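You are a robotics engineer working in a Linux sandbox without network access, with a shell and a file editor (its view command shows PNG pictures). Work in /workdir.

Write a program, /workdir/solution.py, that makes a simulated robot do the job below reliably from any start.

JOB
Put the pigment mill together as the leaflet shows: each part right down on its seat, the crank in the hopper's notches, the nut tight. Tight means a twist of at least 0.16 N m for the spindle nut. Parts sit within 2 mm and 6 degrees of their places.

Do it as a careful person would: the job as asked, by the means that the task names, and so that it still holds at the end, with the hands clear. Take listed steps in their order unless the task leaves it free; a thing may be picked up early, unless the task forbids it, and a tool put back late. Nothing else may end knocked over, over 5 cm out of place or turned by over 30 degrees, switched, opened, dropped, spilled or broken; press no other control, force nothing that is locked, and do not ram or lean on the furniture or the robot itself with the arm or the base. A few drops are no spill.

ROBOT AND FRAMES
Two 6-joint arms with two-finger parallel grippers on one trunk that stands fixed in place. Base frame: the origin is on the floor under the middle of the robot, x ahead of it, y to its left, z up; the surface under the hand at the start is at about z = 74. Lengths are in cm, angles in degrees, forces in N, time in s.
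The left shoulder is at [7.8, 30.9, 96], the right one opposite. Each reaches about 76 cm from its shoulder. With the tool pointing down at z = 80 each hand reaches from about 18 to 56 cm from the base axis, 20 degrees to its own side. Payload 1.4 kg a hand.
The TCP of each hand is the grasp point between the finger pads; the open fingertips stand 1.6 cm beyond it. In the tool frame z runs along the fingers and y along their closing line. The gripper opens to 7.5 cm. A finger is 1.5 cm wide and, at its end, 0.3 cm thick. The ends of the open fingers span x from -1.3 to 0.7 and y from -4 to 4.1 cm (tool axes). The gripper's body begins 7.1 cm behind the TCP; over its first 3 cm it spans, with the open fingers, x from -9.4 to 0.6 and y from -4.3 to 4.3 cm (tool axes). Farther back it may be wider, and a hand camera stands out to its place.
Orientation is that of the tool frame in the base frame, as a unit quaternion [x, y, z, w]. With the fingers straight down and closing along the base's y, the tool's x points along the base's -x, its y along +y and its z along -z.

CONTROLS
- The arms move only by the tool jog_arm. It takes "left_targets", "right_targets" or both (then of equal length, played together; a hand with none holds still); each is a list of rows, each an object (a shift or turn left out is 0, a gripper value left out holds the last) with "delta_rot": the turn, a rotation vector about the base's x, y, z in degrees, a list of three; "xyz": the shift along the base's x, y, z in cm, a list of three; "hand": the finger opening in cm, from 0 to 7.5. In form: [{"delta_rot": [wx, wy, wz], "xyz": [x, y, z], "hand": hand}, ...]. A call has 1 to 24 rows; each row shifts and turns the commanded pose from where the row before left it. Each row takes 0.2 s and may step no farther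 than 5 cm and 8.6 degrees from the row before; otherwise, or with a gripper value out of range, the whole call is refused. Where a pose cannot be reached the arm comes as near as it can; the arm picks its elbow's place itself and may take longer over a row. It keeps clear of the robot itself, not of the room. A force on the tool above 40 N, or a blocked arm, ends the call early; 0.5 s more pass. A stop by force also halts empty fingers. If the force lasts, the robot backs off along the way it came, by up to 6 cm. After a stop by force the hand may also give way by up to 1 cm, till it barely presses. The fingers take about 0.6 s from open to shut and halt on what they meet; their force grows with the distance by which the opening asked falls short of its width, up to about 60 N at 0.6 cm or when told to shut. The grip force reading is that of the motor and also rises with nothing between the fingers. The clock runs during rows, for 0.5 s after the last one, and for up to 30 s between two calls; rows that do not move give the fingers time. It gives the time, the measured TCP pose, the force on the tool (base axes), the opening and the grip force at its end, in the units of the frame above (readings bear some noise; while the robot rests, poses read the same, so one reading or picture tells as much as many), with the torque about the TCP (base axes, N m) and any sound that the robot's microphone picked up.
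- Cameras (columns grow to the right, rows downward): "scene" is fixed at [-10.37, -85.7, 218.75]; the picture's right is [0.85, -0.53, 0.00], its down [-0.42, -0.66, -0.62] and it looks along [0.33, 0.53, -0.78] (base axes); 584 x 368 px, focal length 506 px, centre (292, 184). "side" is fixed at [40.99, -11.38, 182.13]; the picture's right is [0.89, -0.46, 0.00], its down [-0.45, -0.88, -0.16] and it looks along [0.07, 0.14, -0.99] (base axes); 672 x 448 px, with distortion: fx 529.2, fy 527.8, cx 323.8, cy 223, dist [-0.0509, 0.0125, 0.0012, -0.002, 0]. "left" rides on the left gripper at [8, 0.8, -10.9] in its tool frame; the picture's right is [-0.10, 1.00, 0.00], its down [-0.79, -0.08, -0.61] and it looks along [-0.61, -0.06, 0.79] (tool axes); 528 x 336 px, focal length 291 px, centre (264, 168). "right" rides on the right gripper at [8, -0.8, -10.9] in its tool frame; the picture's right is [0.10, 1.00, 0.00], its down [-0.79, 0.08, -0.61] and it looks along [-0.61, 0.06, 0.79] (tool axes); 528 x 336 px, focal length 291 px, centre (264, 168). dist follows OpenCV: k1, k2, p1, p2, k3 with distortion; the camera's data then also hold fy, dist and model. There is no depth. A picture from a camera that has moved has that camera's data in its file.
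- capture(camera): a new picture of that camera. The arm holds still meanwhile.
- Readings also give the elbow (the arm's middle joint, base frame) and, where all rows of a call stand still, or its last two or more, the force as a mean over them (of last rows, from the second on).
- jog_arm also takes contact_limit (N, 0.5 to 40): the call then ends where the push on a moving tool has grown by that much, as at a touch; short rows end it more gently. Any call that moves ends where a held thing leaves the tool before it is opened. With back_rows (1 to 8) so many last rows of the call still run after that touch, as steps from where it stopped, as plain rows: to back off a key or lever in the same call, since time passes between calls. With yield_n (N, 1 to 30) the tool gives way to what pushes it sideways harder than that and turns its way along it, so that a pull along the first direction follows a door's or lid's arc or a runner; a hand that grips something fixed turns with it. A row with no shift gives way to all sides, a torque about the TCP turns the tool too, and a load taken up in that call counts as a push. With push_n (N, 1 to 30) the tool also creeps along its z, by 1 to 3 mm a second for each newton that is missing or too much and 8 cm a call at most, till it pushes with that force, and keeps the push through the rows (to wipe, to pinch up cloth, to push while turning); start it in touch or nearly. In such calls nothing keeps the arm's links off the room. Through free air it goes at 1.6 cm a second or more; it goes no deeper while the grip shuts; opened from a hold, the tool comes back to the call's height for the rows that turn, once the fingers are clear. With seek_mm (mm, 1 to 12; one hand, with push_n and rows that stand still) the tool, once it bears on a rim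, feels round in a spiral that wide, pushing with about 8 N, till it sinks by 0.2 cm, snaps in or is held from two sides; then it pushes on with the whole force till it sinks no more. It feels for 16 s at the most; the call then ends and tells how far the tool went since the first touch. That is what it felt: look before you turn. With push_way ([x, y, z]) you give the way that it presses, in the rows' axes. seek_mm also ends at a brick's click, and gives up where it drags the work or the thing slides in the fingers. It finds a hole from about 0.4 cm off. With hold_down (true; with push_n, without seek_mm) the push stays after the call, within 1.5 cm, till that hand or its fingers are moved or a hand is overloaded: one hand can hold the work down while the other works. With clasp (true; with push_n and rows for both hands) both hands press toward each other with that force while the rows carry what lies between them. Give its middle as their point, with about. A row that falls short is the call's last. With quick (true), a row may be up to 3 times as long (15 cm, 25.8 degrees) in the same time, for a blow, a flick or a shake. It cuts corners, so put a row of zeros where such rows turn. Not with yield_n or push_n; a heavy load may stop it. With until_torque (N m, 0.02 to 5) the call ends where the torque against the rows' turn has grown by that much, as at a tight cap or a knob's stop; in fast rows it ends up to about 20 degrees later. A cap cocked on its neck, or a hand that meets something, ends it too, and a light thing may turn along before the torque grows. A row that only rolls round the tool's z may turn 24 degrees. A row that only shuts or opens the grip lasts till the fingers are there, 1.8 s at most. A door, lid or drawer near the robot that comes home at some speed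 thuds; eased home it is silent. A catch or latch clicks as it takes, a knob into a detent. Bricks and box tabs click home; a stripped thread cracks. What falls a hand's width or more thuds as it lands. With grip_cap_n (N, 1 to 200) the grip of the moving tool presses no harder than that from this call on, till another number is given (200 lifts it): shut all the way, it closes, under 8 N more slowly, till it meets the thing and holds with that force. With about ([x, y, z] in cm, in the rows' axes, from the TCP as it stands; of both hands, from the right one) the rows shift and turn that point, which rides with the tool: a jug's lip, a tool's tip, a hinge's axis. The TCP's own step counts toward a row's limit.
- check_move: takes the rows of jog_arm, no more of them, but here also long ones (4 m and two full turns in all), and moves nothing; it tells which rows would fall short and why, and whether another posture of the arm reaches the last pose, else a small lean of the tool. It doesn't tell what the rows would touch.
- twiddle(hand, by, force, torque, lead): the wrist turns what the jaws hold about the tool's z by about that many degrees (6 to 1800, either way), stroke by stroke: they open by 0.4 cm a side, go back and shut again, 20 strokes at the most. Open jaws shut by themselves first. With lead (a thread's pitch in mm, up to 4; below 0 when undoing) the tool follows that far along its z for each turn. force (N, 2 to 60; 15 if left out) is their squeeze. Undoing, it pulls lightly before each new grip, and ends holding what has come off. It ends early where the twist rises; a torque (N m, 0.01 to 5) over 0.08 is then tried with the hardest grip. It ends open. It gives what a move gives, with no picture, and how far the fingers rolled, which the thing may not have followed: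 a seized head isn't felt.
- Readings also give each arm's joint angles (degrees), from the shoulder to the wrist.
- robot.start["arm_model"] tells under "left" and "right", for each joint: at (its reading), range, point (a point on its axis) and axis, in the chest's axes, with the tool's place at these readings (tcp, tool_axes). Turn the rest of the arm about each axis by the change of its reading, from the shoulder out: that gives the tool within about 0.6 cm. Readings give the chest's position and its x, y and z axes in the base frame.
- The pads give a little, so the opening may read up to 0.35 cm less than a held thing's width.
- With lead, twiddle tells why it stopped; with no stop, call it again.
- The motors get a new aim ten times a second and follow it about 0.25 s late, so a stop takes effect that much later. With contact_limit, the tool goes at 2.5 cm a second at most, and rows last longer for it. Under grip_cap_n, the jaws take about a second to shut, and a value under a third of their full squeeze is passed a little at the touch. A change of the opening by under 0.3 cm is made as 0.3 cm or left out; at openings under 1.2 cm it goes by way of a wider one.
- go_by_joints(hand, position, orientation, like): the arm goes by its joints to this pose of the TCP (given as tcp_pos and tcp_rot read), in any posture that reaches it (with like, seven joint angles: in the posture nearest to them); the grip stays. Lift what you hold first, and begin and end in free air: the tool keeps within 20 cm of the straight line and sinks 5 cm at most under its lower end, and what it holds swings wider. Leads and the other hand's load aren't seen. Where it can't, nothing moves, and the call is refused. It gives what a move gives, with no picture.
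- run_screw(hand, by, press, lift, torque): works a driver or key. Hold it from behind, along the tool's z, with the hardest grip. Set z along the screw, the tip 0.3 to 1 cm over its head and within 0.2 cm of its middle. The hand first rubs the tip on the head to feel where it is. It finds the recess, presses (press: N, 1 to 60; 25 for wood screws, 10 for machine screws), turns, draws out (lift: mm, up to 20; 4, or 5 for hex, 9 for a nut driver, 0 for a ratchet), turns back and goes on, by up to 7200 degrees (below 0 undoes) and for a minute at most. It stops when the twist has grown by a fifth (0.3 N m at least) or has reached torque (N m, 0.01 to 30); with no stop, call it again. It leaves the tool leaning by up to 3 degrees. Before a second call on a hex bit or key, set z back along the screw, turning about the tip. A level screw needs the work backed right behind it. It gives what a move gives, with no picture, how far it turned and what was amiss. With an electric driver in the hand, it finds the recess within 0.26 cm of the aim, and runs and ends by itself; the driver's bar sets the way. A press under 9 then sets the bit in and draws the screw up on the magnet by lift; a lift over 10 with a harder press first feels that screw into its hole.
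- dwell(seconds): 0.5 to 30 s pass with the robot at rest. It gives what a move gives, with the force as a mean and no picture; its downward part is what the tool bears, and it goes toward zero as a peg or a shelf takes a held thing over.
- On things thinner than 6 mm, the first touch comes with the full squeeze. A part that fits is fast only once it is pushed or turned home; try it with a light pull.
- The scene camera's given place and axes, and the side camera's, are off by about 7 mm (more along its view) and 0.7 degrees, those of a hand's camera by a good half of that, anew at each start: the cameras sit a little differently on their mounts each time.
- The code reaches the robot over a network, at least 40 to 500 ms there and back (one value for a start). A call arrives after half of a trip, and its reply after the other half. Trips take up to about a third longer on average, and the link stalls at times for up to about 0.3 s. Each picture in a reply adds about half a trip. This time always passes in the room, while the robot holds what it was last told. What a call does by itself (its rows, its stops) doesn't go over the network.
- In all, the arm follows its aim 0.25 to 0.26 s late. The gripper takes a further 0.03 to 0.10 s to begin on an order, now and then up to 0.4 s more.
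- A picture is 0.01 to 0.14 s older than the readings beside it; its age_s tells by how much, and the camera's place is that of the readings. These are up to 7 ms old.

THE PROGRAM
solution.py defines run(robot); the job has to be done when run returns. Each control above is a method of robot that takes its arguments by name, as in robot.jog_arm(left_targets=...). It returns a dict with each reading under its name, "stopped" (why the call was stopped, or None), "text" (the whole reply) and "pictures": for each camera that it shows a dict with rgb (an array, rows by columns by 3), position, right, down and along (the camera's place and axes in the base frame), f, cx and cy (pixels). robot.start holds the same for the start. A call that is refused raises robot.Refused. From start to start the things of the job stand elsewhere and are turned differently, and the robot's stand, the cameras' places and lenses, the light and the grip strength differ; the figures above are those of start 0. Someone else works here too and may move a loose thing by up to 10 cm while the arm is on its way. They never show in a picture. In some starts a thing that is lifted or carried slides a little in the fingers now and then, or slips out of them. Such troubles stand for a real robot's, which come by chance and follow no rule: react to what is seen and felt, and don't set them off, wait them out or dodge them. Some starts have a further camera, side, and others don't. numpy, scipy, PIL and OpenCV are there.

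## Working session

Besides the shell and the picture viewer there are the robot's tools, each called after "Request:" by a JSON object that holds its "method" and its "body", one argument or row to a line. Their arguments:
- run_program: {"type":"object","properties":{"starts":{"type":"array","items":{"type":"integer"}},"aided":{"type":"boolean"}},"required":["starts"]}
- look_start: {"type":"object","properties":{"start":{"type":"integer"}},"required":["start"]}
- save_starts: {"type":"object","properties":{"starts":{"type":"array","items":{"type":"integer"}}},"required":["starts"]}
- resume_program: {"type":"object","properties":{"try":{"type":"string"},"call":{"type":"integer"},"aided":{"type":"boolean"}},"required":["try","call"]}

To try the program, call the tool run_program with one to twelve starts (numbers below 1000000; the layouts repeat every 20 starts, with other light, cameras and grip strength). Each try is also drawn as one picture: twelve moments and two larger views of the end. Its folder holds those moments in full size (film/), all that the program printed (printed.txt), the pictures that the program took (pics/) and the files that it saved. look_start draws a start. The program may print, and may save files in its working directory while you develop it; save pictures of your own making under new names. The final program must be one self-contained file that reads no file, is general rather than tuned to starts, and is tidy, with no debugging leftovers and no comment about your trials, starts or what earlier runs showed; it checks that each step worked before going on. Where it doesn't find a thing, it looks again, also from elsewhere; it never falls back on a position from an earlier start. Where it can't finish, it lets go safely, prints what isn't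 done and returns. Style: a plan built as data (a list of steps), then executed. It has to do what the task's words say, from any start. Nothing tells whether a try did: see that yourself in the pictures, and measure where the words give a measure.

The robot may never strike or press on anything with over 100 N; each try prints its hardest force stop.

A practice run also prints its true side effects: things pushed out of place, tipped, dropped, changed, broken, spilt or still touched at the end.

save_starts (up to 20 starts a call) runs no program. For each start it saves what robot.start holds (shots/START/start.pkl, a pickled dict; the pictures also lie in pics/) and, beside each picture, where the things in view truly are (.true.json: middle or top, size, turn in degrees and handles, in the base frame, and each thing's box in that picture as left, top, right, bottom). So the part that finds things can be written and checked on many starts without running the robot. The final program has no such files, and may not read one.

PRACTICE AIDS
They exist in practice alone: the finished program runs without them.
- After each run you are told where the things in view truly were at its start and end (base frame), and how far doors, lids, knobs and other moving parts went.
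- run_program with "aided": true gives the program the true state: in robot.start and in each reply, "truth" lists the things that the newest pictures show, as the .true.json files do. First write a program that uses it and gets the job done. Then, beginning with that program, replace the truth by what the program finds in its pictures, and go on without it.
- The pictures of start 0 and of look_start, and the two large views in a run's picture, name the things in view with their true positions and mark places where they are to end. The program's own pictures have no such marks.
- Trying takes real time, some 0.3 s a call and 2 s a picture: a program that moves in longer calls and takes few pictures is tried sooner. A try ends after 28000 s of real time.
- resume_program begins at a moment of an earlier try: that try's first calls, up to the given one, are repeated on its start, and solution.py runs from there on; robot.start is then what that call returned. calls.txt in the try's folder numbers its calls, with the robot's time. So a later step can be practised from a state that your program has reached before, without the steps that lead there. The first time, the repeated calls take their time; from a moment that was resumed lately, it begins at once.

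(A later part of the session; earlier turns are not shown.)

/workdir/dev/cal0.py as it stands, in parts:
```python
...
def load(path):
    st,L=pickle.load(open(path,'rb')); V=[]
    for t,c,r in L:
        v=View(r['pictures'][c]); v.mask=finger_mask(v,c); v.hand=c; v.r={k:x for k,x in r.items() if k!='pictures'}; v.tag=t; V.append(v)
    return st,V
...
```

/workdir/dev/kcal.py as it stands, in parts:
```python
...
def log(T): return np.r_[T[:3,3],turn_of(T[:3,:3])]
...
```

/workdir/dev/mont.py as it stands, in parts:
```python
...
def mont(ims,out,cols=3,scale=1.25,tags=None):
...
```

View /workdir/start0/pics/000_side.png

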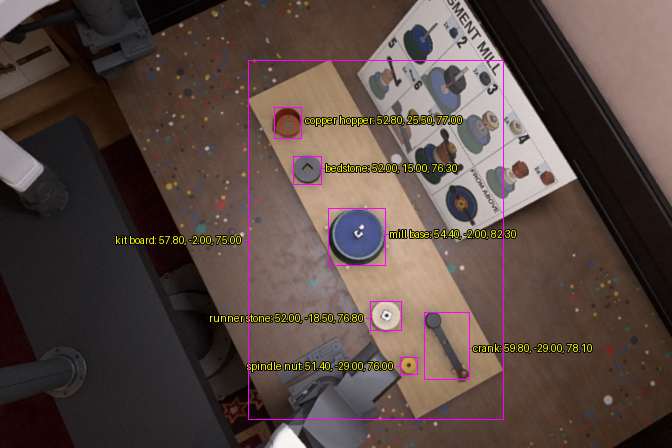

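```bash
cd /workdir/dev; cat mont.py; cat e3.py | head -60; cat kcal.py | head -80; python3 -c "
import pickle,numpy as np
st,L=pickle.load(open('../runs/006_start0/log.pkl','rb'))
print(st.keys()); print(st['arm_model']['left']); print([ (t,c) for t,c,r in L]); print(L[0][2]['truth']); print({k:(v if k!='rgb' else v.shape) for k,v in st['pictures']['side'].items()})
"
```

```text
import sys,pickle,numpy as np
from PIL import Image,ImageDraw
def mont(ims,out,cols=3,scale=1.25,tags=None):
    ims=[Image.fromarray(np.ascontiguousarray(i)) if isinstance(i,np.ndarray) else i for i in ims]
    w=int(max(i.width for i in ims)*scale); h=int(max(i.height for i in ims)*scale)
    W=Image.new('RGB',(w*min(cols,len(ims)),h*((len(ims)+cols-1)//cols)))
    for k,i in enumerate(ims):
        i=i.resize((int(i.width*scale),int(i.height*scale)),Image.BICUBIC)
        if tags: ImageDraw.Draw(i).text((3,3),str(tags[k]),fill=(255,255,0))
        W.paste(i,((k%cols)*w,(k//cols)*h))
    W.save(out)
if __name__=='__main__':
    L=pickle.load(open(sys.argv[1],'rb'))
    cols=int(sys.argv[2]) if len(sys.argv)>2 else 3
    sc=float(sys.argv[3]) if len(sys.argv)>3 else 1.25
    if len(sys.argv)>4: L=[L[int(i)] for i in sys.argv[4].split(',')]
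    mont([r['pictures'][c]['rgb'] for t,c,r in L],'/workdir/z.png',cols,sc,[t for t,c,r in L])
def run(robot):
    r=Hand(robot,'right'); l=Hand(robot,'left')
    def tour(h,poses):
        for tag,p,hd,ln in poses:
            h.goto(p,toolR(hd,ln)); h.look(tag)
    tour(r,[('o1',[38,-25,100],10,0),('o2',[42,-14,100],25,10),('m1',[48,-6,96],30,25),('m2',[52,-3.5,95],30,40),('m3',[52,-2,95],5,42),
      ('m4',[53,-5,95],55,42),('m5',[49,-5,88],30,40),('m6',[47,-6,84],30,40),('m7',[46,-7,88],30,20),('m8',[52,-11,88],70,45),('m9',[46,-12,92],40,20),
      ('r1',[48,-19,87],15,15),('r2',[50,-19,82],15,40),('r3',[50,-20,81],45,40),('r4',[50,-18,82],-15,40),
      ('n1',[49,-29,86],0,15),('n2',[50,-29,80],0,40),('c1',[55,-29,88],0,25),('c2',[56,-35,84],10,40),('c3',[57,-33,85],45,35),('c4',[57,-27,85],-35,35)])
    r.goto([38,-30,98],toolR(0,10))
    tour(l,[('o1',[38,25,100],-10,0),('o2',[42,12,100],-25,10),('m1',[47,3,96],-33,25),('m2',[52,0,95],-33,42),('m3',[51,-2,95],-10,45),
      ('m4',[53,1,95],-58,45),('m5',[49,1.5,88],-33,40),('m6',[47,3,84],-33,40),('m7',[46,3,88],-33,20),('m8',[52,7,88],-72,48),('m9',[45,9,92],-40,20),
      ('b1',[48,16,87],-15,15),('b2',[50,16,82],-15,40),('b3',[50,17,82],-45,40),('b4',[50,15,82],15,40),
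      ('h1',[49,26,88],0,10),('h2',[50,26,83],0,40),('h3',[50,27,83],-40,40),('h4',[50,24,83],35,40),('h5',[50,26,85],-10,5)])
    l.goto([38,30,98],toolR(0,10))
    pickle.dump((robot.start,r.log+l.log),open('log.pkl','wb'))
from cal0 import *
from kin import Arm
import json
def info(v,C,S,P):
    E=collect(v,C,S,P,visible(v,C,S,P)); uv,n=v.marks(inv(C),E); off,w=v.edges(uv,n,1.5); w=w/(1+(off/.5)**2)
    Jc=np.array([((v.pix(apply(inv(C@twist(np.eye(6)[i]*.01)),E[:,:3]))-uv)*n).sum(1)/.01 for i in range(6)]).T
    return Jc.T@(Jc*w[:,None])/1.5**2
def log(T): return np.r_[T[:3,3],turn_of(T[:3,:3])]
def FK(A,q): p,R=A.fk(q); return pose(p,R)
def grav(A,q):
    p,R,J,P=A.fk(q,True)
    ms=[(1.2,(P[1]+P[2])/2,1),(1.2,(P[2]+P[3])/2,2),(.5,P[3],2),(.4,P[4],3),(.4,P[5],4),(.7,p+R@np.array([-3,0,-10.]),5)]
    t=np.zeros(6)
    for m,c,k in ms:
        for i in range(k+1): t[i]+=np.cross(c-P[i],[0,0,-9.8*m])@J[3:,i]/100
    return t
def study(st,V,Cs,S,P):
  for hand in('right','left'):
    A=Arm(st['arm_model'][hand]); dat=[]; prev=A.at
    for v,C in zip(V,Cs):
        if v.hand!=hand: continue
        q=np.array(v.r[hand+'_joint angles']); sg=np.sign(q-prev)[A.idx]; prev=q
        I=info(v,C,S,P); L=np.linalg.cholesky(np.linalg.inv(np.linalg.inv(I+np.eye(6)*.01)+np.diag([.03]*3+[.1]*3)**2)).T
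        dat.append((q,inv(FK(A,q))@v.read,C,L,grav(A,q),sg,v))
    for name,use in (('offs+mount',[1,0,0,0]),('+sag',[1,1,0,0]),('+backlash',[1,1,1,0]),('+gain',[1,1,1,1])):
        def errs(x):
            out=[]
            for q,M,C,L,g,sg,v in dat:
                qq=q.copy(); qq[A.idx]+=x[6:12]+use[1]*x[12:18]*g+use[2]*x[18:24]*np.tanh(g/.05)*np.array([0,0,0,0,1,1])+use[2]*x[24:30]*sg+use[3]*x[30:36]*(q-A.at)[A.idx]/57
                out.append(log(inv(C)@FK(A,qq)@M@twist(x[:6])))
            return np.array(out)
        def res(x): return np.r_[np.concatenate([d[3]@e for d,e in zip(dat,errs(x))]),x/np.r_[[.4]*3,[.4]*3,[3]*6,[2]*6,[1]*12,[1]*6]]
        r=least_squares(res,np.zeros(36),loss='soft_l1'); e=errs(r.x); x=r.x.round(2)
        print(hand,name,'cost',round(r.cost,1),'med',np.median(abs(e),0).round(2))
        print('    mount',x[:6],'off',x[6:12],*(['sag',x[12:18]] if use[1] else []),*(['gl',x[22:24],'bl',x[24:30]] if use[2] else []),*(['gain',x[30:36]] if use[3] else []))
if __name__=='__main__':
    np.set_printoptions(suppress=True,linewidth=200)
    D.update(json.load(open('dims.json')))
    st,V=load('../runs/006_start1/log.pkl'); Cs=pickle.load(open('cams1.pkl','rb')); S=shapes(D);P=places(D)
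    study(st,V,Cs,S,P)
dict_keys(['stopped', 'text', 'time_s', 'left_tcp_pos', 'left_tcp_rot', 'left_wrist_force', 'left_wrist_torque', 'left_grip_width', 'left_finger_force', 'left_joint angles', 'left_elbow', 'right_tcp_pos', 'right_tcp_rot', 'right_wrist_force', 'right_wrist_torque', 'right_grip_width', 'right_finger_force', 'right_joint angles', 'right_elbow', 'chest position', 'chest axes', 'truth', 'pictures', 'arm_model'])
{'at': [-27.52, 5.54, 0.0, 97.84, 77.14, 90.4, -26.96], 'range': [[-148.0, 173.0], [-88.0, 118.0], [0.0, 0.0], [2.0, 175.0], [-88.0, 88.0], [2.0, 178.0], [-118.0, 118.0]], 'point': [[6.0, 30.0, -4.09], [7.77, 30.92, 0.0], [7.77, 30.92, 0.0], [10.04, 32.1, 26.28], [32.41, 43.75, 26.44], [35.85, 45.55, 19.01], [32.31, 43.73, 15.51]], 'axis': [[0.0, 0.0, -1.0], [-0.462, 0.8869, 0.0], [0.0, 0.0, 0.0], [-0.462, 0.8869, 0.0], [-0.462, 0.8869, 0.0], [0.8868, 0.462, -0.0092], [0.0113, -0.0019, 0.9999]], 'slides': [False, False, False, False, False, False, False], 'tcp': [27.76, 43.71, 2.46], 'tool_axes': [[-0.9999, -0.0097, 0.0113], [-0.0096, 1.0, 0.002], [-0.0113, 0.0019, -0.9999]]}
[('o1', 'right'), ('o2', 'right'), ('m1', 'right'), ('m2', 'right'), ('m3', 'right'), ('m4', 'right'), ('m5', 'right'), ('m6', 'right'), ('m7', 'right'), ('m8', 'right'), ('m9', 'right'), ('r1', 'right'), ('r2', 'right'), ('r3', 'right'), ('r4', 'right'), ('n1', 'right'), ('n2', 'right'), ('c1', 'right'), ('c2', 'right'), ('c3', 'right'), ('c4', 'right'), ('o1', 'left'), ('o2', 'left'), ('m1', 'left'), ('m2', 'left'), ('m3', 'left'), ('m4', 'left'), ('m5', 'left'), ('m6', 'left'), ('m7', 'left'), ('m8', 'left'), ('m9', 'left'), ('b1', 'left'), ('b2', 'left'), ('b3', 'left'), ('b4', 'left'), ('h1', 'left'), ('h2', 'left'), ('h3', 'left'), ('h4', 'left'), ('h5', 'left')]
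[{'name': 'bedstone', 'centre': [52.0, 15.0, 76.3], 'size': [5.6, 5.6, 2.0], 'yaw': -70.0, 'tilt': 0, 'foot_top_z': [75.3, 77.3]}, {'name': 'runner stone', 'centre': [52.0, -18.5, 76.8], 'size': [5.6, 5.6, 3.0], 'yaw': -55.0, 'tilt': 0, 'foot_top_z': [75.3, 78.3]}, {'name': 'copper hopper', 'centre': [52.8, 25.5, 77.0], 'size': [5.5, 5.6, 3.4], 'yaw': -30.0, 'tilt': 0, 'foot_top_z': [75.3, 78.7]}, {'name': 'crank', 'centre': [59.8, -29.0, 78.1], 'size': [13.8, 3.2, 4.0], 'yaw': -90.0, 'tilt': 0, 'foot_top_z': [76.1, 80.1]}, {'name': 'spindle nut', 'centre': [51.4, -29.0, 76.0], 'size': [3.2, 3.2, 1.5], 'yaw': -90.0, 'tilt': 0, 'foot_top_z': [75.3, 76.8]}, {'name': 'mill base', 'centre': [54.4, -2.0, 82.3], 'size': [11.6, 11.6, 14.1], 'yaw': -90.0, 'tilt': 0, 'foot_top_z': [75.3, 89.4]}, {'name': 'kit board', 'centre': [57.8, -2.0, 75.0], 'size': [74.0, 20.0, 2.1], 'yaw': -90.0, 'tilt': 0, 'foot_top_z': [74.0, 76.1]}]
{'position': array([ 40.99, -11.38, 182.13]), 'right': array([ 0.8879, -0.4601,  0.    ]), 'down': array([-0.454 , -0.8763, -0.1613]), 'along': array([ 0.0742,  0.1432, -0.9869]), 'f': 529.2, 'cx': 323.8, 'cy': 223.0, 'fy': 527.8, 'dist': array([-0.0509,  0.0125,  0.0012, -0.002 ,  0.    ]), 'model': 'radial', 'age_s': 0.098, 'rgb': (448, 672, 3)}
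```

```bash
cd /workdir/dev; python3 -c "
import pickle,numpy as np
from mont import mont
st,L=pickle.load(open('../runs/006_start0/log.pkl','rb'))
idx=[0,1,3,6,12,16,18,22,33]
mont([L[i][2]['pictures'][L[i][1]]['rgb'] for i in idx],'/workdir/z.png',3,1.15,[L[i][0] for i in idx])
"
```

```text
(no output)
```

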